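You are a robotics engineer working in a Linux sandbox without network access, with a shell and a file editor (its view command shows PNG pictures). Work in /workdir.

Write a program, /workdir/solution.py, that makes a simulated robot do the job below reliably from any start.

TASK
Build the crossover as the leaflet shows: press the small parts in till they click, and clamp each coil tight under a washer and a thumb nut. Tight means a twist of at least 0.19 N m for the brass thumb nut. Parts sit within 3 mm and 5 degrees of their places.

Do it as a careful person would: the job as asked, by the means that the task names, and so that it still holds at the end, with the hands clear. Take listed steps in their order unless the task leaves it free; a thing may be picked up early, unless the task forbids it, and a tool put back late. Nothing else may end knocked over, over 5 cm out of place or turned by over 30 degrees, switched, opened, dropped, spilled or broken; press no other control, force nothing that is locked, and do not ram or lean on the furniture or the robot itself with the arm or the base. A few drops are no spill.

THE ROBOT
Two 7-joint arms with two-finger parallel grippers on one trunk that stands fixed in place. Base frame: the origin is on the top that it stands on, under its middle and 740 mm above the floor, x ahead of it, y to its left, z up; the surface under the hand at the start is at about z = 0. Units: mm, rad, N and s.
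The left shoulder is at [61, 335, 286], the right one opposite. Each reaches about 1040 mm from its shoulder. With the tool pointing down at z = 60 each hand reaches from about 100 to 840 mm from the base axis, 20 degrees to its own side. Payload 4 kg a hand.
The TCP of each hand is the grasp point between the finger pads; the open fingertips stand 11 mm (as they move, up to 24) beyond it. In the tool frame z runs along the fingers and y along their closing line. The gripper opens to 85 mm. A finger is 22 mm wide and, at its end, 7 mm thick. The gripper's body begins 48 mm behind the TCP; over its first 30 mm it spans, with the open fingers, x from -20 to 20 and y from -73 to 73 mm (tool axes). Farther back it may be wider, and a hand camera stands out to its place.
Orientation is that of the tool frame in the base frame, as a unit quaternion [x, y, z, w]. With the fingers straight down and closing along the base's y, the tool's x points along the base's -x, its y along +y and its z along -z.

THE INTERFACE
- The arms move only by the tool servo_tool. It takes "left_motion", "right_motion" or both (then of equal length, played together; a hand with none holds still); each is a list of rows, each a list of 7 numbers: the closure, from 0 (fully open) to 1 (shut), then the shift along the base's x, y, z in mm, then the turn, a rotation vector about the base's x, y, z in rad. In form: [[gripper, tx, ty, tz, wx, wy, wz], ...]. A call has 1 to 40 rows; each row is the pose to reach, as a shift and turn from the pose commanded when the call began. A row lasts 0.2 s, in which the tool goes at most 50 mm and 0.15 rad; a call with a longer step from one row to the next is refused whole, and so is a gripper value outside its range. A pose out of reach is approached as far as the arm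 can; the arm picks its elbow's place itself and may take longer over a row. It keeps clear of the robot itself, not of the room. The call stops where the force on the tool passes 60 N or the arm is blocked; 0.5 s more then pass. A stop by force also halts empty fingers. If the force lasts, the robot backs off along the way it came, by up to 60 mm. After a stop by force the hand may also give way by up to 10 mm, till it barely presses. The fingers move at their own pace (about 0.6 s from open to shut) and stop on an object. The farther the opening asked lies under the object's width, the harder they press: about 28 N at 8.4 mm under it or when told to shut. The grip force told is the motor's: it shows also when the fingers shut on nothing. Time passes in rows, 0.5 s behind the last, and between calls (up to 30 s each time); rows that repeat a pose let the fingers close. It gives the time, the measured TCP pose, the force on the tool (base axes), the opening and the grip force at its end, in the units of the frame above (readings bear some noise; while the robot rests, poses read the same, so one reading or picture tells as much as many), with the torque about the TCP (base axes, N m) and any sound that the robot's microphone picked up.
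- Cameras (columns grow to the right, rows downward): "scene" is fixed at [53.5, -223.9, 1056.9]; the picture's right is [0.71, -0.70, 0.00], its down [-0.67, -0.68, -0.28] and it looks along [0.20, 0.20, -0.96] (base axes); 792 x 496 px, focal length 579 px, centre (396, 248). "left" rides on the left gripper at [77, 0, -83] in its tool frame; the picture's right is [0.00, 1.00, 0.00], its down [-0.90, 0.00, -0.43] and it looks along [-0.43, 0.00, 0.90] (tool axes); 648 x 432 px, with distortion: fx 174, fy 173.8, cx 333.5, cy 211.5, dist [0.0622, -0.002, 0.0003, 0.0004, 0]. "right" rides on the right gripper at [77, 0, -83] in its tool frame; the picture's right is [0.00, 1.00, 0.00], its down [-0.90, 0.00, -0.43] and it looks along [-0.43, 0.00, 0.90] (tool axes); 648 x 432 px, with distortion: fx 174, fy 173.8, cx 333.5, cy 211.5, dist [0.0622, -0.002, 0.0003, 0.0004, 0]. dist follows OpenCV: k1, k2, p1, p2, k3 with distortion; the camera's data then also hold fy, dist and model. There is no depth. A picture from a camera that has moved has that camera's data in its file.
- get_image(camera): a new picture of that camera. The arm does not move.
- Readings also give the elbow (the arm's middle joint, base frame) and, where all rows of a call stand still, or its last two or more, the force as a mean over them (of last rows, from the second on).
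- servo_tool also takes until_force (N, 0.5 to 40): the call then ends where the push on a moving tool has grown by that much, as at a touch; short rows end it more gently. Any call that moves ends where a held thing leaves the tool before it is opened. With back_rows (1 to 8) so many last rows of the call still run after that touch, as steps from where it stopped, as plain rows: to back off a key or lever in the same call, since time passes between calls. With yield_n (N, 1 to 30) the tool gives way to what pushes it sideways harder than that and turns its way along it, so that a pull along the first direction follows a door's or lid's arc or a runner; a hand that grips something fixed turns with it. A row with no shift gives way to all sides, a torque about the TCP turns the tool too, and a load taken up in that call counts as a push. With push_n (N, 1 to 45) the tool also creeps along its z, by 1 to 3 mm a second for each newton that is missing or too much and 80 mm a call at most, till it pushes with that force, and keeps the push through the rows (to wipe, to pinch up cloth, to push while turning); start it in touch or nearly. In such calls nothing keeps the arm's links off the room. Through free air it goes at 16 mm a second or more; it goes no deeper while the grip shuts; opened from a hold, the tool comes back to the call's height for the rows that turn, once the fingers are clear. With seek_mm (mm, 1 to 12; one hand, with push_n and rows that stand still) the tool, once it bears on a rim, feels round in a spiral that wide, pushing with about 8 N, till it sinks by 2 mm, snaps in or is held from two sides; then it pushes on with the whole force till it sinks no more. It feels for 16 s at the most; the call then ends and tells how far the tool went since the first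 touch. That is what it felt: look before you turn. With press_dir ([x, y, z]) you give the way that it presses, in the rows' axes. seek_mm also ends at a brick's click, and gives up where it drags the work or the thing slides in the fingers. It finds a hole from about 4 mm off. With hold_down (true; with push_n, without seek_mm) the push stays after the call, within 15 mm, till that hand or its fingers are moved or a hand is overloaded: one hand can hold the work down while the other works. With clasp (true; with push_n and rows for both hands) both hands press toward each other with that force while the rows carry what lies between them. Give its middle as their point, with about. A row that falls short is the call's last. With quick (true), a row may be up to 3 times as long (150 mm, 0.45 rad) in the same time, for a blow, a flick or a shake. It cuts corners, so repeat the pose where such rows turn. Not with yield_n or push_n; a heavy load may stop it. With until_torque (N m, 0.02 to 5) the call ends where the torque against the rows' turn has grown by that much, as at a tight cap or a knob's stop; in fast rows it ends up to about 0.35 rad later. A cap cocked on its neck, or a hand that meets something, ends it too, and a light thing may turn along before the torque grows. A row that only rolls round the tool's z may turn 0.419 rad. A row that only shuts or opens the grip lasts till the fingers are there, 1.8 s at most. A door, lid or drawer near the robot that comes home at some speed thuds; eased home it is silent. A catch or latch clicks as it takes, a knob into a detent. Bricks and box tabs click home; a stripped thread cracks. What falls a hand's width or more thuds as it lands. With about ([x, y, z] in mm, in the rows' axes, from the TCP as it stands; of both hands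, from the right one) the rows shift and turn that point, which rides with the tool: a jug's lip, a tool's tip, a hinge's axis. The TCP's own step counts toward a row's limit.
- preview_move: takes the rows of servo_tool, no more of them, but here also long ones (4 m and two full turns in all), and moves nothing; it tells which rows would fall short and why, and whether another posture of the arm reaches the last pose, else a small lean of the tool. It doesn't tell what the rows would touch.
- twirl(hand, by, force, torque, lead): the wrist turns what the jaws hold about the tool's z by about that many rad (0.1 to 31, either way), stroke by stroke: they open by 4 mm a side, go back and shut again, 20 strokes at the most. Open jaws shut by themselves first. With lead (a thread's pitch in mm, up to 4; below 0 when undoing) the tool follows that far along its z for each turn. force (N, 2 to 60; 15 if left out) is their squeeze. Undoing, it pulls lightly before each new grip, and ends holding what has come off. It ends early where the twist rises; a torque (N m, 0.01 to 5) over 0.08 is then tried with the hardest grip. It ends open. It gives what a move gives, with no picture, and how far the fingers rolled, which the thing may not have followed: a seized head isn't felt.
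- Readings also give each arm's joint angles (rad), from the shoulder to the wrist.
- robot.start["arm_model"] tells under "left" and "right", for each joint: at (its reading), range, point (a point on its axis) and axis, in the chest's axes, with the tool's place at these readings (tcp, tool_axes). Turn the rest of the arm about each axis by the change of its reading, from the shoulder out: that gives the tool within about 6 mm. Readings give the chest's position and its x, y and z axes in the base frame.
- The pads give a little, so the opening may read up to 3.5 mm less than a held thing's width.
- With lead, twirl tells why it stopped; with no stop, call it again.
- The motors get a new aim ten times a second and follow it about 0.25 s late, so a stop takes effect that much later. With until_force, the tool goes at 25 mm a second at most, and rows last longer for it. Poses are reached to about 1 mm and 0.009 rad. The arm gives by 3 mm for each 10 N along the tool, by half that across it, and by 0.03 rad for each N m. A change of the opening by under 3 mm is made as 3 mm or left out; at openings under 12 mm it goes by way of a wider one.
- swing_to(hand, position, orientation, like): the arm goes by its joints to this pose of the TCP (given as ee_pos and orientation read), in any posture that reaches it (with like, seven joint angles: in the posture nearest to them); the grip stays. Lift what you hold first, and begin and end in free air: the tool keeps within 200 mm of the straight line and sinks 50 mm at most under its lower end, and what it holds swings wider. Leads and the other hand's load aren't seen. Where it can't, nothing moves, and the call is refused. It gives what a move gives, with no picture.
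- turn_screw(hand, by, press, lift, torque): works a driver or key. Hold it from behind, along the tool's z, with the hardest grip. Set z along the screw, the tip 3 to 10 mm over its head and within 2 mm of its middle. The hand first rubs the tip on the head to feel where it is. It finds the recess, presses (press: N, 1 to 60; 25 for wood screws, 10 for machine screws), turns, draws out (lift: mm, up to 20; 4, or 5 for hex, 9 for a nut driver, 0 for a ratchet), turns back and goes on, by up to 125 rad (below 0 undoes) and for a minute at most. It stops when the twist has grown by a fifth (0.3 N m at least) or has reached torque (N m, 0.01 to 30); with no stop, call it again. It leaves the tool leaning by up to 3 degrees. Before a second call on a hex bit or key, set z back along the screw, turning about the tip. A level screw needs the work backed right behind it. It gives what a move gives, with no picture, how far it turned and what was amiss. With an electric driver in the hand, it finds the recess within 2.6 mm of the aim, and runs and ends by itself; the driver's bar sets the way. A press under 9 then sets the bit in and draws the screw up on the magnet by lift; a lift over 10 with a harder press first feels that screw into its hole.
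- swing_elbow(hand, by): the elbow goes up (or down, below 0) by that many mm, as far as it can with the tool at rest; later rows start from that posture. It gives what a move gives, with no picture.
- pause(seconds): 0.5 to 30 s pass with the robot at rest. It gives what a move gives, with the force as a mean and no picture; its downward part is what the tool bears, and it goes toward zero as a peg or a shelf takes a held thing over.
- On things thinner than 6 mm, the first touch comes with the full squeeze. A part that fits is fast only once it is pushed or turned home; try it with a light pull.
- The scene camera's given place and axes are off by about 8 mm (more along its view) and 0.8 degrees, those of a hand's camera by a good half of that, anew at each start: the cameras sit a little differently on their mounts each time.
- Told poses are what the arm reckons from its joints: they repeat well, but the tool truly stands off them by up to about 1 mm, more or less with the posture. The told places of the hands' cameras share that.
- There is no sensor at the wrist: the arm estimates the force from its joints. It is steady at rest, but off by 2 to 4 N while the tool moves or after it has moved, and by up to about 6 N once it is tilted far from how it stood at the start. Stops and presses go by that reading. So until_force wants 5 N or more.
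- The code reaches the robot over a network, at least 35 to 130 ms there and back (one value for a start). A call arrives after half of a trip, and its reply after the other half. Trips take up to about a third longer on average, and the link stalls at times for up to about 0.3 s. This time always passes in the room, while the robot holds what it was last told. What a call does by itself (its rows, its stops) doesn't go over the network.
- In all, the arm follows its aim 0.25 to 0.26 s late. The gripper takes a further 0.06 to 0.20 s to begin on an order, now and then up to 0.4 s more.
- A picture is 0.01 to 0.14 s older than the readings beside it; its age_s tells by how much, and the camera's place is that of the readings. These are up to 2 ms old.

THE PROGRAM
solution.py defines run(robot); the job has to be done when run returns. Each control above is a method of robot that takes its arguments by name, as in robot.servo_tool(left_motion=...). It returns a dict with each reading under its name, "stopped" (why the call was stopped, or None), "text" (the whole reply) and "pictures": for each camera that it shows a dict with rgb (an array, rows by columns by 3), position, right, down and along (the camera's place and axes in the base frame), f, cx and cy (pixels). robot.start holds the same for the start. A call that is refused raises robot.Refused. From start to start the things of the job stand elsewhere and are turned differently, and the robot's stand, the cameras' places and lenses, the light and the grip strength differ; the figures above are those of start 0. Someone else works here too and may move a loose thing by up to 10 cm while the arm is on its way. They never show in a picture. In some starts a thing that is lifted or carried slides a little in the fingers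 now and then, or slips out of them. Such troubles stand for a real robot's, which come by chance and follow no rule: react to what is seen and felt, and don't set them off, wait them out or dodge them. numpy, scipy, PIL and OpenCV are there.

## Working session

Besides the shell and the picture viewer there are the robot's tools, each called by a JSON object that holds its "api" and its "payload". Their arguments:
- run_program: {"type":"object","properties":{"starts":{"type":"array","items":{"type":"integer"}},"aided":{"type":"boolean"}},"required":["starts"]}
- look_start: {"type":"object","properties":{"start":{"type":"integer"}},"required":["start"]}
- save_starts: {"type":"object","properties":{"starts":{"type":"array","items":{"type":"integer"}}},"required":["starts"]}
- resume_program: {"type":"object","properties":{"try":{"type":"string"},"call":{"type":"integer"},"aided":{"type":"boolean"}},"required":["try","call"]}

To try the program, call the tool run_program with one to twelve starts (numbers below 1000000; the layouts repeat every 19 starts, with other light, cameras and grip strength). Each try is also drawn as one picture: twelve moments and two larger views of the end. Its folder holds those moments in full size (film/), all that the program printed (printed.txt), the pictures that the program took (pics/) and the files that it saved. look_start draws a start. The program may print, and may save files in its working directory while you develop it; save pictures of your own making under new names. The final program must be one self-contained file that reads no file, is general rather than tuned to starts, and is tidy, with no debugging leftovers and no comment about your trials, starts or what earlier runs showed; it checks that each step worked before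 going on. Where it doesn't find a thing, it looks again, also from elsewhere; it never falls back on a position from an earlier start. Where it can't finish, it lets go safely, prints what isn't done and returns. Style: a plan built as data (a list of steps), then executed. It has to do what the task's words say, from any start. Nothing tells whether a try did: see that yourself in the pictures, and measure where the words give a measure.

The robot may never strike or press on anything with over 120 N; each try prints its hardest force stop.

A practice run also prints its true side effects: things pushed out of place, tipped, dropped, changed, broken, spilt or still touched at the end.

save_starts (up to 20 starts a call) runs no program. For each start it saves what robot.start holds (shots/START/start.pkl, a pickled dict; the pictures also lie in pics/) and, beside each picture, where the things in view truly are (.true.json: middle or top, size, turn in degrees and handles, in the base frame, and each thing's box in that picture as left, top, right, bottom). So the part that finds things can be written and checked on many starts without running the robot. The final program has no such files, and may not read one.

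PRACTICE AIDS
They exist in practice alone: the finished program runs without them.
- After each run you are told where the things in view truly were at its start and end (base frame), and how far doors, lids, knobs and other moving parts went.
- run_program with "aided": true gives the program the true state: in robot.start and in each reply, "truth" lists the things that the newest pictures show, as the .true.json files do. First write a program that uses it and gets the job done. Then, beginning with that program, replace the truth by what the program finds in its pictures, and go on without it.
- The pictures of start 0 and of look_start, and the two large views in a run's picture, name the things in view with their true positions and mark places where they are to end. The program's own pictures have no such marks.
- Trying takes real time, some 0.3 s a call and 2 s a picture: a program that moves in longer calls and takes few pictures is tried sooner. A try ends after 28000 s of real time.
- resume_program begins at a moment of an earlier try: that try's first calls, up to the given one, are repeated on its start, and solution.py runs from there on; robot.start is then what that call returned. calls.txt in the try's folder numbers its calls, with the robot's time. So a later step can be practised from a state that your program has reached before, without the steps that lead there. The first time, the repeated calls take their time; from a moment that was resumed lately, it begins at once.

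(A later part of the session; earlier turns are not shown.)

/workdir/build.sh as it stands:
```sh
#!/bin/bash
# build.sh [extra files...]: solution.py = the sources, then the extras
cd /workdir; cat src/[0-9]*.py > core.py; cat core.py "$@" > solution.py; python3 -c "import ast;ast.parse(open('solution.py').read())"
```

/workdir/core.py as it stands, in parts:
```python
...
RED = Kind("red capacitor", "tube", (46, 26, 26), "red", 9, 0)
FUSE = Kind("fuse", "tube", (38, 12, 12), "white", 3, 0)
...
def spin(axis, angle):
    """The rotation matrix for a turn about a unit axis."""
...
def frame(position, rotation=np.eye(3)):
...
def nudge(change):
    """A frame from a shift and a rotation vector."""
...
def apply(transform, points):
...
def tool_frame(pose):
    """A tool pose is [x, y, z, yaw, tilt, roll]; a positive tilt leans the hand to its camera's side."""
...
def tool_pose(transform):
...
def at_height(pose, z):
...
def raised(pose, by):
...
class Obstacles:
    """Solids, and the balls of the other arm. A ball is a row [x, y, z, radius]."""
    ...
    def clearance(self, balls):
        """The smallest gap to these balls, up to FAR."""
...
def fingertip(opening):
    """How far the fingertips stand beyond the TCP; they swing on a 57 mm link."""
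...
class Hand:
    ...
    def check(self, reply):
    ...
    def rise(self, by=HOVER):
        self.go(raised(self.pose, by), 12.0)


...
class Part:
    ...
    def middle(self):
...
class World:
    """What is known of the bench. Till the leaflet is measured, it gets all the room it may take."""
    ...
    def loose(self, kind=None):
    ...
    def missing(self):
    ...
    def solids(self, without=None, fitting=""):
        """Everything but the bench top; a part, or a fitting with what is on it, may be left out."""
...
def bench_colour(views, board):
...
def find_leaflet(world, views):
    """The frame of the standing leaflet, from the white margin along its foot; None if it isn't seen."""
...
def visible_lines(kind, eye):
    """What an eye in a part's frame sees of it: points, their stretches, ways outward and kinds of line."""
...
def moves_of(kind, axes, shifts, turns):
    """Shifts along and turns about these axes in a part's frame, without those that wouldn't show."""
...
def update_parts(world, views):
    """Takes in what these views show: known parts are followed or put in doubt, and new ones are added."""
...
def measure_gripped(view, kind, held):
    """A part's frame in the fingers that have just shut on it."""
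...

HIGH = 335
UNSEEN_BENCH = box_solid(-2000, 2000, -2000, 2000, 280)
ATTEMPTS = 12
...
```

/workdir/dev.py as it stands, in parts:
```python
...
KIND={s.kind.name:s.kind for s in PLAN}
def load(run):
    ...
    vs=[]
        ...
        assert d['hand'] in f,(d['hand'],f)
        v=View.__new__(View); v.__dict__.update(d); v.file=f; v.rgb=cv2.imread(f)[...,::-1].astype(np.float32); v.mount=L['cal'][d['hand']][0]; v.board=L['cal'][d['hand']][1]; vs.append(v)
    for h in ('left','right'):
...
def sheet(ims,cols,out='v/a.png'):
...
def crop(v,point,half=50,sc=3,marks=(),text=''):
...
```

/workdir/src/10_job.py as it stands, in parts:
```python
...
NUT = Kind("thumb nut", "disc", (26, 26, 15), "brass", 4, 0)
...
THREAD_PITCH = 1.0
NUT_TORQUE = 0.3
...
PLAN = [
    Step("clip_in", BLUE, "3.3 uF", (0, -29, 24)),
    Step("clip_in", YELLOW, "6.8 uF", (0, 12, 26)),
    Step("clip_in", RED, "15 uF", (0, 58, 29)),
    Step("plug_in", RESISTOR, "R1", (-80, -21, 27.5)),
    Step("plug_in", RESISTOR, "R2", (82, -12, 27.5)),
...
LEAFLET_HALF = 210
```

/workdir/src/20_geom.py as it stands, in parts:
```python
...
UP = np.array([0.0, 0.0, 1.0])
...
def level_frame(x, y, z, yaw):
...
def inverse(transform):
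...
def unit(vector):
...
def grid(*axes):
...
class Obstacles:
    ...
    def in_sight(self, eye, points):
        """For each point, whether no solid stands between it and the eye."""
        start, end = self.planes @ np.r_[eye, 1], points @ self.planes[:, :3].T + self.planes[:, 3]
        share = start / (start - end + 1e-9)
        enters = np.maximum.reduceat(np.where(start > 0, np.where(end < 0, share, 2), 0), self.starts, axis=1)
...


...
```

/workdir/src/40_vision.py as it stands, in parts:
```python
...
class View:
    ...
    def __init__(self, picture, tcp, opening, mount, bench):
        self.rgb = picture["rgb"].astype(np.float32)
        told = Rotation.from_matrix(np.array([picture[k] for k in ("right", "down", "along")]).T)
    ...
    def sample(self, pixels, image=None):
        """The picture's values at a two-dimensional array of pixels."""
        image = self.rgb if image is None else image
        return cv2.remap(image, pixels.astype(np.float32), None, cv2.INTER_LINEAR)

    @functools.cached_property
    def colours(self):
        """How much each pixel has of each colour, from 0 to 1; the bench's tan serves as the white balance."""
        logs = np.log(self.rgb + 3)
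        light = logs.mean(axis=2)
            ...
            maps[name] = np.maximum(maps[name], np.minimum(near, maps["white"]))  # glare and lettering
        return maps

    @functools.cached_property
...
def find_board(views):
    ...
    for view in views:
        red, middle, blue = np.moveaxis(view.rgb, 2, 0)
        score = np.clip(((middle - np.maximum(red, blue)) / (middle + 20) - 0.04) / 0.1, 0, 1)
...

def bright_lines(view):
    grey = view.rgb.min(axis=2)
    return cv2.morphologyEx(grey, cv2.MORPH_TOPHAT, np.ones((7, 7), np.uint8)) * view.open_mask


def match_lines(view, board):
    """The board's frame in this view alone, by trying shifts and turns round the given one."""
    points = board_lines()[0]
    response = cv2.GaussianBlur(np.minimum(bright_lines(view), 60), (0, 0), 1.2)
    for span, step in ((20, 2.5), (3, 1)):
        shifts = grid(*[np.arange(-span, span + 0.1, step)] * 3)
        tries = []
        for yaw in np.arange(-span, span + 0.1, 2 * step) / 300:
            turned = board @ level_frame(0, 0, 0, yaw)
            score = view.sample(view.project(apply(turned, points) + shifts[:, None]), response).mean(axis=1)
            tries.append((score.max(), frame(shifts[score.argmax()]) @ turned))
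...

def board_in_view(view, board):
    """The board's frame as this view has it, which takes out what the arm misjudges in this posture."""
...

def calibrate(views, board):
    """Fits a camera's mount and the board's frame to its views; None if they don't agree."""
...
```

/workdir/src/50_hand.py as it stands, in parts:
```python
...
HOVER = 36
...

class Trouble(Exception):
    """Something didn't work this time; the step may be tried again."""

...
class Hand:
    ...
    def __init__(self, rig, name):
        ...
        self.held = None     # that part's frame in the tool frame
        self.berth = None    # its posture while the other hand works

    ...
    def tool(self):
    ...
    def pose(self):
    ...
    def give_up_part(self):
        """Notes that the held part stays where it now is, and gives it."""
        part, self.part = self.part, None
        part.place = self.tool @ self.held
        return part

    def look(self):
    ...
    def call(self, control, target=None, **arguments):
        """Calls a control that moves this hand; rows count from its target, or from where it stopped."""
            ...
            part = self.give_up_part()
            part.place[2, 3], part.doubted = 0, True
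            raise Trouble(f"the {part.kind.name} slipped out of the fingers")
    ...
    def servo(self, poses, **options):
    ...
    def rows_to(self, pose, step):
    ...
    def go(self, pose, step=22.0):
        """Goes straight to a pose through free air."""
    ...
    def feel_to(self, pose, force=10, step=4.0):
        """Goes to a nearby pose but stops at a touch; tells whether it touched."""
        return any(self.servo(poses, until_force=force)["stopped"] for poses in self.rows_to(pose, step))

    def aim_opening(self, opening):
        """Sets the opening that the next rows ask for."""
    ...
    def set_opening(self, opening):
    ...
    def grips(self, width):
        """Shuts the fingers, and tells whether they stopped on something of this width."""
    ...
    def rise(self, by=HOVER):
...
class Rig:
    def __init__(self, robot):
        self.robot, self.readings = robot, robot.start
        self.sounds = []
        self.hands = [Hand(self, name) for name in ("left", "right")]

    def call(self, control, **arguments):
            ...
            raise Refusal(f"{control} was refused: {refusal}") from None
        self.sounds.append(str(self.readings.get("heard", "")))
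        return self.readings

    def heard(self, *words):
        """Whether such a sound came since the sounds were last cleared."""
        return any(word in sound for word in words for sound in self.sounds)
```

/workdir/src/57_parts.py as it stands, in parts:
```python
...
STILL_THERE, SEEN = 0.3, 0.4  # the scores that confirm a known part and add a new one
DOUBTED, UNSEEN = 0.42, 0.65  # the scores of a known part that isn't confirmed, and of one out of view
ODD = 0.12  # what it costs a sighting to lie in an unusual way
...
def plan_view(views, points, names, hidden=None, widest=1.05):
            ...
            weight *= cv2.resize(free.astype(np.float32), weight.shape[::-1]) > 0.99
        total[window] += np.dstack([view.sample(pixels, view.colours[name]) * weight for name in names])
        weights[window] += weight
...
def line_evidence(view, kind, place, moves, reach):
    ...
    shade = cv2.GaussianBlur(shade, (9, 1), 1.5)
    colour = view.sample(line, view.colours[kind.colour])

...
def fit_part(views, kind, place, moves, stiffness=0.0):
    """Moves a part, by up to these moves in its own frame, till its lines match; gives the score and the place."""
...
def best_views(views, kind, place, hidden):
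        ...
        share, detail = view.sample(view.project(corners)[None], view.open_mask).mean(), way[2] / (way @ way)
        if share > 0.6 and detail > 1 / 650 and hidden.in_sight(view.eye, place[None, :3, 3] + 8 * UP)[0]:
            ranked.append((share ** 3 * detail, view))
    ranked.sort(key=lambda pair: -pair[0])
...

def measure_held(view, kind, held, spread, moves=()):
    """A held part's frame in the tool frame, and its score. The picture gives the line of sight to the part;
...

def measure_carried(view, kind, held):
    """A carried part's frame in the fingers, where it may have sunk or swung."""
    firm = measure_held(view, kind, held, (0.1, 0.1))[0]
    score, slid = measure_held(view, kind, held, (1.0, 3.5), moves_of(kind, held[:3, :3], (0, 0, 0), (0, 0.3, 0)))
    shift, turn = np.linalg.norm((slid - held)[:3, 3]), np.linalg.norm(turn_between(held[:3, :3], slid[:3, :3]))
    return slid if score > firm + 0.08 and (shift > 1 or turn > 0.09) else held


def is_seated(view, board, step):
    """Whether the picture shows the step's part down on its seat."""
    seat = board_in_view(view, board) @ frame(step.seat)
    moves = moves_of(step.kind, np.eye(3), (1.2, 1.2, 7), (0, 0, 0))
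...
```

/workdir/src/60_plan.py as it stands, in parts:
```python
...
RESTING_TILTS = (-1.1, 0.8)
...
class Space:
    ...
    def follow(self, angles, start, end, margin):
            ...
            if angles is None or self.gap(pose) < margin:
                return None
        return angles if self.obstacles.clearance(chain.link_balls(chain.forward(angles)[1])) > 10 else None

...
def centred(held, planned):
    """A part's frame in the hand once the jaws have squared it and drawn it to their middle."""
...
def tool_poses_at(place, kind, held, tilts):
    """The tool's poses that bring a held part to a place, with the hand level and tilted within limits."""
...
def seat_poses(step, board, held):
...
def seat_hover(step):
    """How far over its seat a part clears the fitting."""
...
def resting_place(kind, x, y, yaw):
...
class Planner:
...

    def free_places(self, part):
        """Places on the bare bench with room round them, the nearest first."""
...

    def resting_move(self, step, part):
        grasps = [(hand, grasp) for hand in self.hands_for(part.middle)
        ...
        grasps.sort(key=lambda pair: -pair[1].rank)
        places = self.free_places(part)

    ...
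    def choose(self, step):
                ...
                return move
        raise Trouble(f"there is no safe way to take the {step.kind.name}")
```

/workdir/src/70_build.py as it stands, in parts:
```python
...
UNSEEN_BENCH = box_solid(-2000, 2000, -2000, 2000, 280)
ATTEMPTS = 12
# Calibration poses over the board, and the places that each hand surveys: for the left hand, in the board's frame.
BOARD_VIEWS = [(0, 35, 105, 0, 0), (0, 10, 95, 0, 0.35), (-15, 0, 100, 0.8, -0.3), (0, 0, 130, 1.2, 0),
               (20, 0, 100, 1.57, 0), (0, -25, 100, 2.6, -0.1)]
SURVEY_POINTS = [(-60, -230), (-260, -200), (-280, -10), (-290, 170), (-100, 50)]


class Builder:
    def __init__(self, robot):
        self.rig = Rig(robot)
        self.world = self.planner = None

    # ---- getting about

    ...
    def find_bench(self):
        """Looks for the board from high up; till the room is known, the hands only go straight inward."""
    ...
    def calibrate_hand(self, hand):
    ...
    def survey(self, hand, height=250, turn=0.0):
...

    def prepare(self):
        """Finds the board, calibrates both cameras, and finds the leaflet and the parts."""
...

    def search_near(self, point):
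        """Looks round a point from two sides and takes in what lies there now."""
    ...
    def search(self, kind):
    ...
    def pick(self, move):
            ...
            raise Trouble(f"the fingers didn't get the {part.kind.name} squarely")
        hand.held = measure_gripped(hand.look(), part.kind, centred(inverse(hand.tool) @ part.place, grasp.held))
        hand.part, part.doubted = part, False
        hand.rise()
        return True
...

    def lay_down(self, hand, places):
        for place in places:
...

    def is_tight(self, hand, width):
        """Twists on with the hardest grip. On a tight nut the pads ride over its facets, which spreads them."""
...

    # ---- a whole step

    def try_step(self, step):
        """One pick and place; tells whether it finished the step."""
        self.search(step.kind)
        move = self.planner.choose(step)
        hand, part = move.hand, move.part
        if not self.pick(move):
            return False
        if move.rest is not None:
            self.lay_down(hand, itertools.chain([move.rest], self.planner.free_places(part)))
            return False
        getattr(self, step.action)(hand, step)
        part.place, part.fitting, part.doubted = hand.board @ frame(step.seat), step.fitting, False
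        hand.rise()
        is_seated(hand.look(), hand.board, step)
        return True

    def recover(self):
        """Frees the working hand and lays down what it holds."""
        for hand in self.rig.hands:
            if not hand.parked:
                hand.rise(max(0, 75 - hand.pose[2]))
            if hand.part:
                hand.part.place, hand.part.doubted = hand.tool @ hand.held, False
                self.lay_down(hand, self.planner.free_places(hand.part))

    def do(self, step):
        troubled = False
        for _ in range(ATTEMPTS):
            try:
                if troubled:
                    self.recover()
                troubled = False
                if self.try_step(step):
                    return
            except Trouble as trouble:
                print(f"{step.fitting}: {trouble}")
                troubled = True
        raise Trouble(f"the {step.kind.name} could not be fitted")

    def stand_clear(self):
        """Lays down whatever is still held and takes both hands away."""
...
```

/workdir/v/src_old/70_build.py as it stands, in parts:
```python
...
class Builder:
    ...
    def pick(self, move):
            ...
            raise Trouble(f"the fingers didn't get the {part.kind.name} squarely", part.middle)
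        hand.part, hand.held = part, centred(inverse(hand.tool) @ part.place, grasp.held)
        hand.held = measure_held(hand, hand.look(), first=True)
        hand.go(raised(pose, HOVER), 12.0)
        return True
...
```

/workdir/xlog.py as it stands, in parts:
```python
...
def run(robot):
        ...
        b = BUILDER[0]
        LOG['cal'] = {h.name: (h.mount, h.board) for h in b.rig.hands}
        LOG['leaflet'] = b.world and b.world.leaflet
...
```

```bash
cd /workdir; python3 - <<'EOF'
import re
def sub(f, a, b, n=1):
    s=open(f).read(); assert s.count(a)>=1, (f,a); assert n==0 or s.count(a)==n,(f,a,s.count(a)); open(f,'w').write(s.replace(a,b))
def cut(f, a, b):
    s=open(f).read(); i=s.index(a); j=s.index(b,i) if b else len(s); open(f,'w').write(s[:i]+s[j:])
V='src/40_vision.py'
sub(V,'self.rgb = picture["rgb"].astype(np.float32)','self.rgb = np.ascontiguousarray(picture["rgb"], np.uint8)')
sub(V,'return cv2.remap(image, pixels.astype(np.float32), None, cv2.INTER_LINEAR)\n','''return cv2.remap(image, pixels.astype(np.float32), None, cv2.INTER_LINEAR).astype(np.float32)

    def share_of(self, colour, pixels):
        return self.sample(pixels, self.colours[colour]) / 255
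''')
sub(V,'of each colour, from 0 to 1;','of each colour, up to 255;')
sub(V,'logs = np.log(self.rgb + 3)','logs = np.log(self.rgb + np.float32(3))')
sub(V,'        return maps\n','        return {name: (255 * values).round().astype(np.uint8) for name, values in maps.items()}\n')
sub(V,'np.moveaxis(view.rgb, 2, 0)','np.moveaxis(view.rgb.astype(np.float32), 2, 0)')
sub(V,'''def bright_lines(view):
    grey = view.rgb.min(axis=2)
    return cv2.morphologyEx(grey, cv2.MORPH_TOPHAT, np.ones((7, 7), np.uint8)) * view.open_mask


''','')
sub(V,'''    response = cv2.GaussianBlur(np.minimum(bright_lines(view), 60), (0, 0), 1.2)
''','''    bright = cv2.morphologyEx(view.rgb.min(axis=2), cv2.MORPH_TOPHAT, np.ones((7, 7), np.uint8)) * view.open_mask
    response = cv2.GaussianBlur(np.minimum(bright, 60).astype(np.float32), (0, 0), 1.2)
''')
sub(V,'''        shifts = grid(*[np.arange(-span, span + 0.1, step)] * 3)
        tries = []
        for yaw in np.arange(-span, span + 0.1, 2 * step) / 300:
            turned = board @ level_frame(0, 0, 0, yaw)
''','''        steps, tries = np.arange(-span, span + 0.1, step), []
        for yaw, z in grid(steps[::2] / 300, steps):
            turned, shifts = board @ level_frame(0, 0, 0, yaw), grid(steps, steps, [z])
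''')
sub(V,'    grey = view.rgb.min(axis=2)\n    profile','    grey = view.rgb.min(axis=2).astype(np.float32)\n    profile')
cut(V,'def board_in_view','def calibrate(')
P='src/57_parts.py'
sub(P,'view.sample(pixels, view.colours[name]) * weight','view.share_of(name, pixels) * weight')
sub(P,'view.sample(line, view.colours[kind.colour])','view.share_of(kind.colour, line)')
sub(P,'DOUBTED, UNSEEN = 0.42, 0.65','DOUBTED, UNSEEN = 0.42, 1.5')
sub(P,'''        if share > 0.6 and detail > 1 / 650 and hidden.in_sight(view.eye, place[None, :3, 3] + 8 * UP)[0]:
''','''        central = -unit(way) @ (view.tool @ view.mount)[:3, 2] > 0.6
        if central and share > 0.6 and detail > 1 / 650 and hidden.in_sight(view.eye, place[None, :3, 3] + 8 * UP)[0]:
''')
cut(P,'def measure_held',None)
open(P,'a').write('''def measure_carried(view, kind, held):
    """A carried part's frame in the fingers, which is new only where the picture clearly shows that it has slid.
    The picture gives the line of sight to the part, which has most likely come to that line by sinking."""
    place = view.tool @ held
    across = unit(np.cross(view.tool[:3, 1], place[:3, 3] - view.eye))
    way = across * (1, 1, 10)
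    move = np.r_[place[:3, :3].T @ way / (way @ across), 0, 0, 0]
    firm = fit_part([view], kind, place, [0.6 * move])[0]
    score, slid = fit_part([view], kind, place, [5 * move], stiffness=0.05)
    return inverse(view.tool) @ slid if score > firm + 0.15 else held
''')
G='src/20_geom.py'
sub(G,'''        start, end = self.planes @ np.r_[eye, 1], points @ self.planes[:, :3].T + self.planes[:, 3]
''','''        if len(points) > 400:
            return np.concatenate([self.in_sight(eye, half) for half in np.array_split(points, 2)])
        start, end = self.planes @ np.r_[eye, 1], points @ self.planes[:, :3].T + self.planes[:, 3]
''')
H='src/50_hand.py'
sub(H,'''class Trouble(Exception):
''','''class Failure(Exception):
    """The job can't go on."""


class Trouble(Failure):
''')
sub(H,'''        """Goes to a nearby pose but stops at a touch; tells whether it touched."""
        return any(self.servo(poses, until_force=force)["stopped"] for poses in self.rows_to(pose, step))
''','''        """Goes down to a nearby pose but stops at a touch, and then doesn't press; tells whether it touched."""
        if any(self.servo(poses, until_force=force)["stopped"] for poses in self.rows_to(pose, step)):
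            return True
        held_up = self.pose[2] > pose[2] + 2
        if held_up:
            self.servo([self.pose])
        return held_up
''')
sub(H,'''        self.sounds = []
''','''        self.clicked = False  # whether a part was heard to click since this was last cleared
''')
sub(H,'''        self.sounds.append(str(self.readings.get("heard", "")))
        return self.readings

    def heard(self, *words):
        """Whether such a sound came since the sounds were last cleared."""
        return any(word in sound for word in words for sound in self.sounds)
''','''        self.clicked |= any(word in str(self.readings.get("heard")) for word in ("snap", "click"))
        return self.readings
''')
sub(H,'''        part.place = self.tool @ self.held
        return part''','''        part.place, part.doubted = self.tool @ self.held, True
        return part''')
sub(H,'part.place[2, 3], part.doubted = 0, True','part.place[2, 3] = 0')
sub(H,'"""Notes that the held part stays where it now is, and gives it."""','"""Notes that the held part is about where the hand had it last, and gives it."""')
EOF
sed -i 's/v.rgb=cv2.imread(f)\[...,::-1\].astype(np.float32)/v.rgb=np.ascontiguousarray(cv2.imread(f)[...,::-1])/' dev.py
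grep -h -o "heard.\{0,40\}" runs/024_start2[469]/calls.txt | sort | uniq -c; grep -h -o -E "(snap|click|thud|crack)[a-z ,]*" runs/024*/trace.txt | sort | uniq -c
```

```text
      5 click in
     55 snap 
```

```bash
cd /workdir; python3 - <<'EOF'
def sub(f, a, b, n=1):
    s=open(f).read(); assert s.count(a)==n,(f,a,s.count(a)); open(f,'w').write(s.replace(a,b))
def between(f,a,b,new):
    s=open(f).read(); i=s.index(a); j=s.index(b,i) if b else len(s); open(f,'w').write(s[:i]+new+s[j:])
B='src/70_build.py'
sub(B,'ATTEMPTS = 12\n','''ATTEMPTS, TROUBLES, TWIRLS = 14, 6, 7  # the most for one step
''')
sub(B,'''(-100, 50)]
''','''(-100, 50)]

# How each shape is felt into its fitting: the shifts to try along the hand's x and y, the pushes at each, how far
# over its seat they aim, and the height over its seat under which it can only be in.
Feel = namedtuple("Feel", "shifts forces aim within")
FEELS = {"tube": Feel([(0, 0), (1.4, 0), (-1.4, 0), (2.8, 0), (-2.8, 0)], (10, 10), 2, 7.3),
         "block": Feel([(0, 0), (2.2, 0), (-2.2, 0), (0, 1.5), (0, -1.5)], (10, 20), -8, 5.6),
         "disc": Feel([(0, 0), (2, 0), (-2, 0), (0, 2), (0, -2)], (10, 10), -1, 7.3)}
''')
between(B,'    def prepare(self):','    def search_near','''    def measure_bench(self):
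        """Finds the board, calibrates both cameras on it, and finds the leaflet."""
        overviews = self.find_bench()
        views = []
        for hand in self.rig.hands:
            own = self.calibrate_hand(hand)
            hand.bench = bench_colour(own, hand.board)
            for view in own + [view for taker, view in overviews if taker is hand]:
                view.mount, view.bench = hand.mount, hand.bench
                views.append(view)
        self.world = self.planner.world = World(self.rig.hands[0].board)
        leaflet = find_leaflet(self.world, views)
        if leaflet is not None:
            self.world.leaflet, self.world.leaflet_half = leaflet, LEAFLET_HALF + 6

    def find_parts(self):
        left, right = self.rig.hands
        update_parts(self.world, self.survey(right) + self.survey(left))
        if self.world.missing():
            update_parts(self.world, self.survey(left, 200, 0.8) + self.survey(right, 200, -0.8))

''')
sub(B,'''        hand.held = measure_gripped(hand.look(), part.kind, centred(inverse(hand.tool) @ part.place, grasp.held))
        hand.part, part.doubted = part, False
''','''        hand.part, hand.held = part, centred(inverse(hand.tool) @ part.place, grasp.held)
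        hand.taken_from = hand.tool @ hand.held
''')
between(B,'    def lay_down(','    def is_tight','''    def lay_down(self, hand, *preferred):
        """Lays the held part on the bench, or else back as it was found."""
        for place in (*preferred, *self.planner.free_places(hand.part.kind, hand.pose, hand.part), hand.taken_from):
            goal = self.carry(hand, tool_poses_at(place, hand.part.kind, hand.held, RESTING_TILTS), HOVER)
            if goal is not None:
                hand.feel_to(raised(goal, -0.5), force=8)
                part = self.let_go(hand)
                part.place, part.doubted = place, False
                hand.rise()
                return
        raise Failure(f"there is no room to lay the {hand.part.kind.name} down")

    # ---- the leaflet's actions; each begins with the part in the hand

    def over_seat(self, hand, step):
        """Holds the part over its seat and checks how it sits in the fingers; gives the tool's pose at the seat."""
        hover = seat_hover(step)
        goal = self.carry(hand, seat_poses(step, hand.board, hand.held), hover, step.fitting)
        if goal is None:
            raise Trouble(f"there is no way to bring the {step.kind.name} to {step.fitting}")
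        seat = tool_frame(goal) @ hand.held
        hand.held = measure_carried(hand.look(), step.kind, hand.held)
        goal = tool_pose(seat @ inverse(hand.held))
        hand.go(raised(goal, hover - 3))
        return goal

    def feel_in(self, hand, step):
        """Lowers the part into its fitting, a little aside if it bears on a rim; gives the tool's pose at the seat."""
        seat, feel = self.over_seat(hand, step), FEELS[step.kind.shape]
        self.rig.clicked = False
        for shift in feel.shifts:
            goal = np.r_[apply(level_frame(*seat[:3], seat[3]), (*shift, 0)), seat[3:]]
            if any(shift):
                hand.go(at_height(goal, hand.pose[2] + 2.5))
            for force in feel.forces:
                if self.rig.clicked or not hand.feel_to(raised(goal, feel.aim), force, step=2.5):
                    break
                goal[:2] = hand.pose[:2]
                if hand.pose[2] < goal[2] + feel.aim + 2.5:
                    break
            height = hand.pose[2] - goal[2]
            if self.rig.clicked or -4 < height < feel.within:
                return goal
            if height < 0:
                break
        raise Trouble(f"the {step.kind.name} doesn't find its way in")

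    def fingertips_click(self, hand, top):
        """Presses on a point with the shut fingertips; tells whether the part under them went home."""
        pose = np.r_[top + UP * fingertip(0), hand.pose[3], 0, 0]
        hand.aim_opening(0)
        hand.go(raised(pose, 24))
        hand.go(raised(pose, 11))
        for force in (24, 36):
            hand.feel_to(raised(pose, -0.5 * force - 2), force, step=1.5)
            if self.rig.clicked:
                return True
        home = -2.5 < hand.pose[2] - pose[2] < 0.5
        hand.go(raised(pose, 24))
        return home or self.rig.clicked

    def press_in(self, hand, step):
        """Sets the part in its clip or socket and presses on its top till it clicks; else takes it back."""
        goal = self.feel_in(hand, step)
        grip, width = hand.pose, hand.opening
        part = self.let_go(hand)
        if self.rig.clicked:
            return
        hand.rise(step.kind.size[2] + 14)
        if self.fingertips_click(hand, apply(tool_frame(goal) @ hand.held, UP * step.kind.size[2] / 2)):
            return
        hand.aim_opening(width + 9)
        hand.go(raised(grip, HOVER))
        hand.feel_to(grip)
        if hand.grips(width):
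            hand.part = part
        else:
            hand.set_opening(width + 9)
        raise Trouble(f"the {step.kind.name} doesn't click in")

    def slide_on(self, hand, step):
        self.feel_in(hand, step)
        self.let_go(hand)

''')
between(B,'    def is_tight','    # ---- a whole step','''    def is_tight(self, hand):
        """Twists on with the hardest grip. On a tight nut the pads ride over its facets, which spreads them."""
        if not hand.grips(NUT.size[0]):
            return False
        openings = [hand.opening]
        for _ in range(9):
            hand.servo([tool_pose(hand.aim) - (0, 0, 0, 0.06, 0, 0)] * 2)
            openings.append(hand.opening)
        hand.set_opening(NUT.size[0] + 10)
        return np.ptp(openings) > 0.6

    def screw_on(self, hand, step):
        """Sets the nut on its stud and twirls it down till it is tight."""
        lowest = self.feel_in(hand, step)[2]
        (x, y, _), z = self.let_go(hand).middle, hand.pose[2]
        for _ in range(TWIRLS):
            hand.go(np.array([x, y, max(z, lowest), hand.pose[3], 0, 0]))
            reply = hand.call("twirl", hand=hand.name, by=31, force=15, torque=NUT_TORQUE, lead=THREAD_PITCH)
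            hand.aim_opening(NUT.size[0] + 10)
            z -= THREAD_PITCH * abs(reply.get("fingers rolled", 0)) / (2 * np.pi)
            if hand.opening < NUT.size[0] - 4:
                raise Trouble("the thumb nut has come off its stud")
            if reply["stopped"] and z < lowest + 3 and self.is_tight(hand):
                return
        raise Failure("the thumb nut doesn't come tight")

''')
between(B,'    def try_step',None,'''    def try_step(self, step):
        """One pick and place; tells whether it finished the step."""
        self.search(step.kind)
        move = self.planner.choose(step)
        if move is None:
            for part in self.world.loose(step.kind):
                part.doubted = True
            raise Trouble(f"there is no safe way to take the {step.kind.name}")
        hand, part = move.hand, move.part
        if not self.pick(move):
            return False
        if move.rest is not None:
            self.lay_down(hand, move.rest)
            return False
        getattr(self, step.action)(hand, step)
        part.place, part.fitting, part.doubted = hand.board @ frame(step.seat), step.fitting, False
        return True

    def recover(self):
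        """Frees the working hand and lays down what it holds."""
        for hand in self.rig.hands:
            if not hand.parked:
                hand.rise(max(0, 75 - hand.pose[2]))
            if hand.part:
                self.lay_down(hand)

    def do(self, step):
        troubles, troubled = 0, False
        for _ in range(ATTEMPTS):
            try:
                if troubled:
                    self.recover()
                troubled = False
                if self.try_step(step):
                    return
            except Trouble as trouble:
                print(f"{step.fitting}: {trouble}")
                troubles, troubled = troubles + 1, True
                if troubles == TROUBLES:
                    break
        raise Failure(f"the {step.kind.name} could not be fitted")

    def stand_clear(self):
        """Puts down whatever is still held and takes both hands away."""
        for action in (self.recover, self.put_down_here, *[functools.partial(self.park, h) for h in self.rig.hands]):
            try:
                action()
            except Failure as failure:
                print(failure)

    def put_down_here(self):
        for hand in self.rig.hands:
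            if hand.part:
                hand.feel_to(at_height(hand.pose, 0), force=8)
                self.let_go(hand)
                hand.rise()


def run(robot):
    builder, todo = Builder(robot), list(PLAN)
    try:
        builder.measure_bench()
        builder.find_parts()
        while todo:
            builder.do(todo[0])
            todo.pop(0)
    except Failure as failure:
        print(f"Stopped: {failure}")
    if builder.world:
        builder.stand_clear()
    for step in todo:
        print(f"Not done: {step.kind.name} at {step.fitting}")
    if not todo:
        print("The crossover is built.")
''')
J='src/10_job.py'
s=open(J).read().replace('"clip_in"','"press_in"').replace('"plug_in"','"press_in"'); open(J,'w').write(s)
P='src/60_plan.py'
sub(P,'''        raise Trouble(f"there is no safe way to take the {step.kind.name}")
''','''        return None
''')
between(P,'    def free_places','    def resting_move','''    def free_places(self, kind, near, without):
        """Places on the bare bench with room round them, the nearest first."""
        spots = apply(self.world.board, grid(np.arange(-360, 361, 40), np.arange(-330, 91, 40), [12]))
        obstacles = Obstacles(self.world.solids(without))
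        spots = [spot for spot in spots if obstacles.clearance(np.r_[spot, 0][None]) > kind.size[0] / 2 + 24]
        spots.sort(key=lambda spot: np.linalg.norm((spot - near[:3])[:2]) + 0.5 * np.linalg.norm(spot - (220, 0, 0)))
        yaws = {"disc": 1, "tube": 2, "block": 12}[kind.shape]
        turn = np.pi / 2 if kind.shape == "tube" else np.pi / 6
        return [resting_place(kind, *spot[:2], k * turn) for spot in spots for k in range(yaws)]

''')
sub(P,'places = self.free_places(part)','places = self.free_places(part.kind, part.middle, part)')
H='src/50_hand.py'
sub(H,'''        self.berth = None    # its''','''        self.taken_from = None
        self.berth = None    # its''')
EOF
grep -n "rise()" src/70_build.py
```

```text
179:        hand.rise()
204:                hand.rise()
363:                hand.rise()
```

```bash
cd /workdir; cat > ed.py <<'EOF'
def sub(f, a, b, n=1):
    s=open(f).read(); assert s.count(a)==n,(f,a,s.count(a)); open(f,'w').write(s.replace(a,b))
def between(f,a,b,new):
    s=open(f).read(); i=s.index(a); j=s.index(b,i) if b else len(s); open(f,'w').write(s[:i]+new+s[j:])
J,G,A,V,H,W,P,PL,B=['src/%s.py'%n for n in '10_job 20_geom 30_arm 40_vision 50_hand 55_world 57_parts 60_plan 70_build'.split()]
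EOF
python3 - <<'EOF'
from ed import *
between(B,'    def try_step','    def stand_clear','''    def try_step(self, step):
        """One pick and place: to the step's seat, or to a place from where the part is better to take."""
        self.search(step.kind)
        move = self.planner.choose(step)
        if move is None:
            for part in self.world.loose(step.kind):
                part.doubted = True
            raise Trouble(f"there is no safe way to take the {step.kind.name}")
        hand, part = move.hand, move.part
        if not self.pick(move):
            return
        if move.rest is not None:
            self.lay_down(hand, move.rest)
            return
        getattr(self, step.action)(hand, step)
        part.place, part.fitting, part.doubted = hand.board @ frame(step.seat), step.fitting, False

    def free_hands(self):
        """Lifts the hands off the work and lays down what they still hold."""
        for hand in self.rig.hands:
            if hand.pose[2] < CLEAR - 10:
                hand.rise(CLEAR - hand.pose[2])
            if hand.part:
                self.lay_down(hand)

    def do(self, step):
        troubles = 0
        for _ in range(ATTEMPTS):
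            try:
                self.free_hands()
                self.try_step(step)
            except Trouble as trouble:
                print(f"{step.fitting}: {trouble}")
                troubles += 1
            if any((part.kind, part.fitting) == (step.kind, step.fitting) for part in self.world.parts):
                return
            if troubles == TROUBLES:
                break
        raise Failure(f"the {step.kind.name} could not be fitted")

''')
sub(B,'(self.recover, self','(self.free_hands, self')
sub(B,'HIGH = 335\n','CLEAR, HIGH = 105, 335  # heights of a hand: over the work, and over everything on the bench\n')
sub(B,'''                part.place, part.doubted = place, False
                hand.rise()
''','''                part.place, part.doubted = place, False
                hand.rise()
''')
sub(H,'''        self.go(raised(self.pose, by), 12.0)
''','''        for poses in self.rows_to(raised(self.pose, by), 12.0):
            self.check(self.servo(poses))
''')
sub(H,'        self.taken_from = None\n','        self.origin = None   # and where it was taken from\n')
sub(B,'hand.taken_from','hand.origin',2)
EOF
cat > xspy.py <<'EOF'

# ---- spies: what perception concluded, beside the truth where it is given
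import resource as _res
def _truths(view): return view.truth['things'] if isinstance(view.truth, dict) else view.truth or []
def _off(view, kind, place):
    c = apply(place, [0, 0, -4 if kind.pitch else 0])
    o = min([o for o in _truths(view) if kind_of(o) == kind], key=lambda o: np.linalg.norm(o['centre'] - c), default=None)
    return o and f"true{np.round(view.tool[:3, :3].T @ (o['centre'] - c), 1)} tilt {o['tilt']}"
def _note(*a): print('   ', *a, file=_TR, flush=True)
_mc, _up, _fi, _fc = measure_carried, update_parts, Builder.feel_in, Builder.over_seat
def _delta(a, b): return np.round(b[:3, 3] - a[:3, 3], 1)
def measure_carried(view, kind, held):
    r = _mc(view, kind, held); _note('CARRIED', kind.name, _delta(held, r), _off(view, kind, view.tool @ r)); return r
def _over(self, hand, step):
    g = _fc(self, hand, step); _note('GOAL', step.kind.name, g.round(2).tolist()); return g
Builder.over_seat = _over
def update_parts(world, views):
    before = {id(p): (p, p.place.copy()) for p in world.parts}; t = _time.process_time(); _up(world, views)
    ch = [f"{'?' * p.doubted}{p.kind.name}{' new' + str(p.middle.round(0)) if id(p) not in before else ''}" for p in world.parts
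          if p.doubted or id(p) not in before or np.linalg.norm(p.middle - before[id(p)][1][:3, 3]) > 3]
    _note('UPDATE', len(views), f'{_time.process_time() - t:.1f}s', f'{_res.getrusage(0).ru_maxrss >> 10}MB', ch if before else '', dict((k.name, n) for k, n in world.missing().items()) or '')
EOF
sed -i "s/LOG\['cal'\] = {h.name: (h.mount, h.board) for h in b.rig.hands}/LOG['cal'] = {h.name: (h.mount, h.board) for h in b.rig.hands}; LOG['bench'] = {h.name: h.bench for h in b.rig.hands}/" xlog.py
./build.sh xtruth.py xlog.py xspy.py; python3 lint.py
cat > t29.py <<'EOF'
from t23 import *
E=pickle.load(open('v/ev024.pkl','rb')); R=[]
for r,h,g,s in E:
    k=KIND[s.part]
    for v in (s,): v.rgb=np.ascontiguousarray(v.rgb)
    part=[p for n,p,f in g.parts if n==k.name]; part=min(part,key=lambda p:np.linalg.norm(p[:3,3]-g.tool[:3,3]))
    hov=centred(inverse(g.tool)@part,s.held); 
    def err(H):
        c=apply(s.tool@H,[0,0,-4 if k.pitch else 0]); return (true_centre(s,k,c)-c)@spin(UP,tool_pose(s.tool)[3])
    m=measure_carried(s,k,hov); row=[np.linalg.norm(m-hov)>0]
    if row[0]: print(r,s.call,k.name,'moved',(m-hov)[:3,3].round(1),'err before',err(hov).round(1),'after',err(m).round(1))
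    for dz in (2,3,5):
        H=inverse(s.tool)@frame(dz*UP)@s.tool@hov; m=measure_carried(s,k,H); row+=[np.linalg.norm(m-H)>0,abs(err(m)[2])]
    R.append(row); s.__dict__.pop('colours',0)
print(np.mean(R,axis=0))
EOF
python3 t29.py
```

```text
long 970 123
long 1001 124
long 1038 123
long 1041 121
long 1192 121
long 1222 121
long 1403 125
long 1470 128
024_start20 143 red capacitor moved [0.3 0.  2.4] err before [1.2 0.1 0.1] after [1.5 0.1 2.5]
024_start21 1204 thumb nut moved [-0.4 -0.  -2.7] err before [0.9 0.5 2.2] after [ 0.5  0.5 -0.5]
024_start26 292 terminal plug moved [0.7 0.  0.9] err before [-0.3 -0.3 -0.9] after [-0.2 -0.3  0.3]
024_start28 151 red capacitor moved [0.3 0.  2.1] err before [0.7 0.2 0.1] after [0.9 0.2 2.3]
[0.04 0.57 1.14 0.86 0.94 0.99 0.81]
```

```bash
cd /workdir; cat > t30.py <<'EOF'
from t23 import *
E=pickle.load(open('v/ev024.pkl','rb')); ims=[]
for r,h,g,s in E:
    k=KIND[s.part]
    if k!=RED or len(ims)>=9: continue
    for v in (h,g,s): v.rgb=np.ascontiguousarray(v.rgb)
    part=[p for n,p,f in g.parts if n==k.name]; part=min(part,key=lambda p:np.linalg.norm(p[:3,3]-g.tool[:3,3]))
    hov=centred(inverse(g.tool)@part,s.held)
    for v,P in ((h,part),(g,g.tool@hov),(s,s.tool@hov)):
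        ims.append(crop(v,P[:3,3],40,4,[(apply(P,visible_lines(k,apply(inverse(P),v.eye))[0]),(0,255,0))],f'{r} {v.caller}'))
sheet(ims,3)
EOF
python3 t30.py
```

```text
(no output)
```

View /workdir/v/a.png

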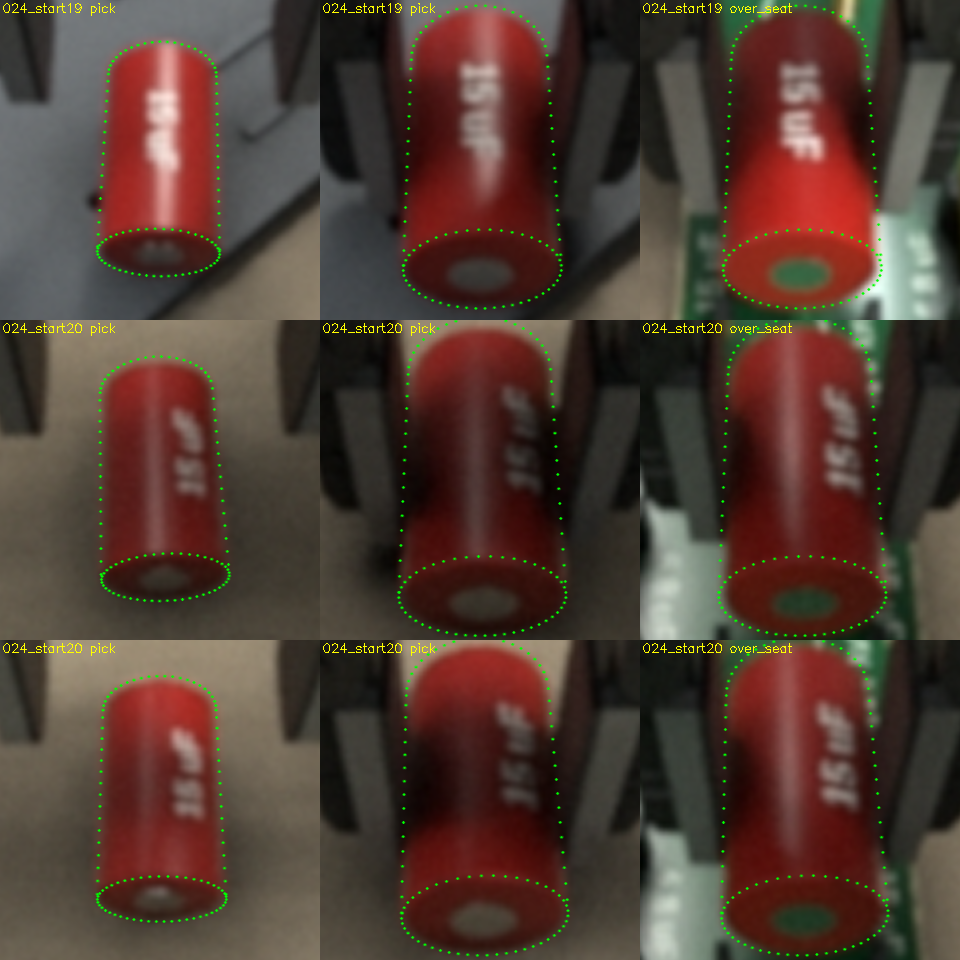

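```bash
cd /workdir; cat > t31.py <<'EOF'
from t23 import *
E=pickle.load(open('v/ev024.pkl','rb')); R={}
for r,h,g,s in E:
    k=KIND[s.part]
    if len(R.get(k.name,[]))>=9: continue
    for v in (h,g,s): v.rgb=np.ascontiguousarray(v.rgb)
    part=[p for n,p,f in g.parts if n==k.name]; part=min(part,key=lambda p:np.linalg.norm(p[:3,3]-g.tool[:3,3]))
    row=[]
    for dl,dw in [(-4,0),(-3,0),(-2,0),(-1,0),(0,0),(1,0),(-2,-1),(0,-1),(0,1)]:
        if k.shape=='disc': k2=k._replace(size=(k.size[0]+dw,k.size[1]+dw,k.size[2]+dl))
        else: k2=k._replace(size=(k.size[0]+dl,k.size[1]+dw,k.size[2]+dw))
        row.append(np.mean([fit_part([v],k2,part,moves_of(k,part[:3,:3],(2.5,2.5,0),(0,0,0.04)))[0] for v in (h,g)]))
    R.setdefault(k.name,[]).append(row)
    for v in (h,g): v.__dict__.pop('colours',0)
print('                 dl -4 -3 -2 -1 0 1 | (-2,-1) (0,-1) (0,1)')
for k,v in R.items(): print(k.ljust(17),np.mean(v,axis=0))
EOF
python3 t31.py
```

```text
                 dl -4 -3 -2 -1 0 1 | (-2,-1) (0,-1) (0,1)
blue capacitor    [0.49 0.52 0.59 0.62 0.61 0.56 0.56 0.64 0.5 ]
yellow capacitor  [0.5  0.55 0.6  0.65 0.67 0.63 0.51 0.62 0.63]
red capacitor     [0.54 0.6  0.63 0.62 0.57 0.51 0.6  0.62 0.49]
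resistor          [0.67 0.7  0.75 0.76 0.75 0.72 0.8  0.81 0.52]
fuse              [0.42 0.4  0.42 0.46 0.43 0.43 0.43 0.48 0.37]
terminal plug     [0.55 0.6  0.64 0.65 0.63 0.58 0.71 0.71 0.47]
large coil        [0.57 0.59 0.61 0.61 0.59 0.53 0.59 0.62 0.45]
small coil        [0.54 0.57 0.59 0.6  0.58 0.52 0.56 0.62 0.44]
washer            [0.59 0.56 0.56 0.56 0.54 0.51 0.54 0.55 0.45]
thumb nut         [0.53 0.53 0.51 0.48 0.52 0.44 0.5  0.46 0.43]
```

```bash
cd /workdir; cat > t32.py <<'EOF'
from t23 import *
E=pickle.load(open('v/ev024.pkl','rb')); R={}
for r,h,g,s in E:
    k=KIND[s.part]
    if r=='024_start21' and s.call>480: continue
    for v in (h,): v.rgb=np.ascontiguousarray(v.rgb)
    part=[p for n,p,f in g.parts if n==k.name]; part=min(part,key=lambda p:np.linalg.norm(p[:3,3]-g.tool[:3,3]))
    row=[]; Q=spin(UP,tool_pose(h.tool)[3])
    for dl,dw in [(0,0),(-.7,-.7),(-1.5,-.7),(-1.2,-1.2)]:
        if k.shape=='disc': k2=k._replace(size=(k.size[0]+dw,k.size[1]+dw,k.size[2]+dl))
        else: k2=k._replace(size=(k.size[0]+dl,k.size[1]+dw,k.size[2]+dw))
        if k==NUT: core.NUT=k2
        if k==FUSE: core.FUSE=k2
        sc,P=fit_part([h],k2,part,moves_of(k,part[:3,:3],(4,4,0),(0,0,0.1)))
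        core.NUT,core.FUSE=NUT,FUSE
        c=apply(P,[0,0,-4 if k.pitch else 0]); e=(true_centre(h,k,c)-c)@Q; row+=[*e[:2],sc]
    R.setdefault(k.name,[]).append(row)
    h.__dict__.pop('colours',0)
for k,v in R.items(): print(k.ljust(17),len(v),np.mean(v,axis=0),'\n'+' '*19,np.std(v,axis=0))
v=np.vstack(list(R.values())); print(np.sqrt((v**2).mean(0)))
EOF
python3 t32.py
```

```text
blue capacitor    9 [ 0.19  0.02  0.71  0.26  0.03  0.75  0.55  0.02  0.73  0.41 -0.01  0.72] 
                    [0.39 0.35 0.09 0.35 0.36 0.06 0.37 0.39 0.06 0.37 0.41 0.05]
yellow capacitor  9 [ 0.2  -0.08  0.75  0.28 -0.08  0.67  0.7  -0.05  0.62  0.48 -0.04  0.58] 
                    [0.54 0.33 0.04 0.59 0.35 0.04 0.55 0.36 0.04 0.58 0.37 0.04]
red capacitor     20 [ 0.62 -0.28  0.69  0.68 -0.27  0.71  0.84 -0.26  0.69  0.78 -0.25  0.67] 
                    [0.52 0.39 0.06 0.45 0.41 0.07 0.57 0.43 0.06 0.5  0.46 0.07]
resistor          17 [ 0.66 -0.26  0.85  0.63 -0.24  0.94  0.63 -0.24  0.92  0.53 -0.24  0.94] 
                    [0.64 0.57 0.07 0.53 0.59 0.07 0.53 0.58 0.07 0.52 0.57 0.06]
fuse              7 [ 0.44 -0.23  0.53  0.4  -0.25  0.52  0.29 -0.19  0.49  0.1  -0.2   0.48] 
                    [0.54 0.49 0.06 0.55 0.49 0.06 1.14 0.51 0.04 1.25 0.55 0.04]
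terminal plug     14 [0.23 0.01 0.71 0.26 0.01 0.81 0.25 0.04 0.81 0.38 0.03 0.84] 
                    [0.54 0.57 0.1  0.49 0.6  0.11 0.5  0.61 0.12 0.57 0.6  0.12]
large coil        3 [-0.26  0.03  0.66 -0.04  0.13  0.68 -0.13  0.23  0.66  0.11  0.19  0.63] 
                    [0.49 0.61 0.03 0.56 0.7  0.02 0.59 0.77 0.01 0.59 0.64 0.03]
small coil        3 [ 0.07 -0.28  0.65  0.26 -0.32  0.68  0.2  -0.33  0.66  0.37 -0.18  0.64] 
                    [0.53 0.47 0.05 0.52 0.43 0.03 0.54 0.52 0.03 0.62 0.48 0.02]
washer            6 [-0.    0.12  0.64 -0.3   0.21  0.66 -0.57  0.09  0.67 -0.71  0.2   0.65] 
                    [0.58 0.16 0.08 0.93 0.2  0.08 0.88 0.1  0.09 0.58 0.14 0.09]
thumb nut         5 [-0.25 -0.3   0.55 -0.15 -0.31  0.5  -0.34 -0.18  0.48 -0.16 -0.22  0.45] 
                    [0.61 0.61 0.05 0.64 0.57 0.05 0.7  0.61 0.05 0.74 0.58 0.05]
[0.7  0.51 0.71 0.72 0.53 0.75 0.86 0.54 0.73 0.82 0.54 0.73]
```

```bash
cd /workdir; python3 - <<'EOF'
from ed import *
between(P,'    way = across * (1, 1, 10)',None,'''    way = across * (1, 1, 10)
    sinking = np.r_[place[:3, :3].T @ unit(way) * -np.sign(way[2]), 0, 0, 0]
    firm = fit_part([view], kind, place, [0.8 * sinking])[0]
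    score, slid = fit_part([view], kind, place @ nudge(4 * sinking), [2.4 * sinking])
    return inverse(view.tool) @ slid if score > firm + 0.15 else held
''')
EOF
./build.sh xtruth.py xlog.py xspy.py; python3 t29.py
```

```text
024_start20 143 red capacitor moved [0.3 0.  2.3] err before [1.2 0.1 0.1] after [1.5 0.1 2.4]
024_start20 427 red capacitor moved [ 0.3 -0.   1.9] err before [1.3 0.2 0.1] after [1.6 0.2 2. ]
024_start28 151 red capacitor moved [0.3 0.  2.2] err before [0.7 0.2 0.1] after [0.9 0.2 2.3]
[0.03 0.52 1.18 0.83 0.98 0.99 0.75]
```

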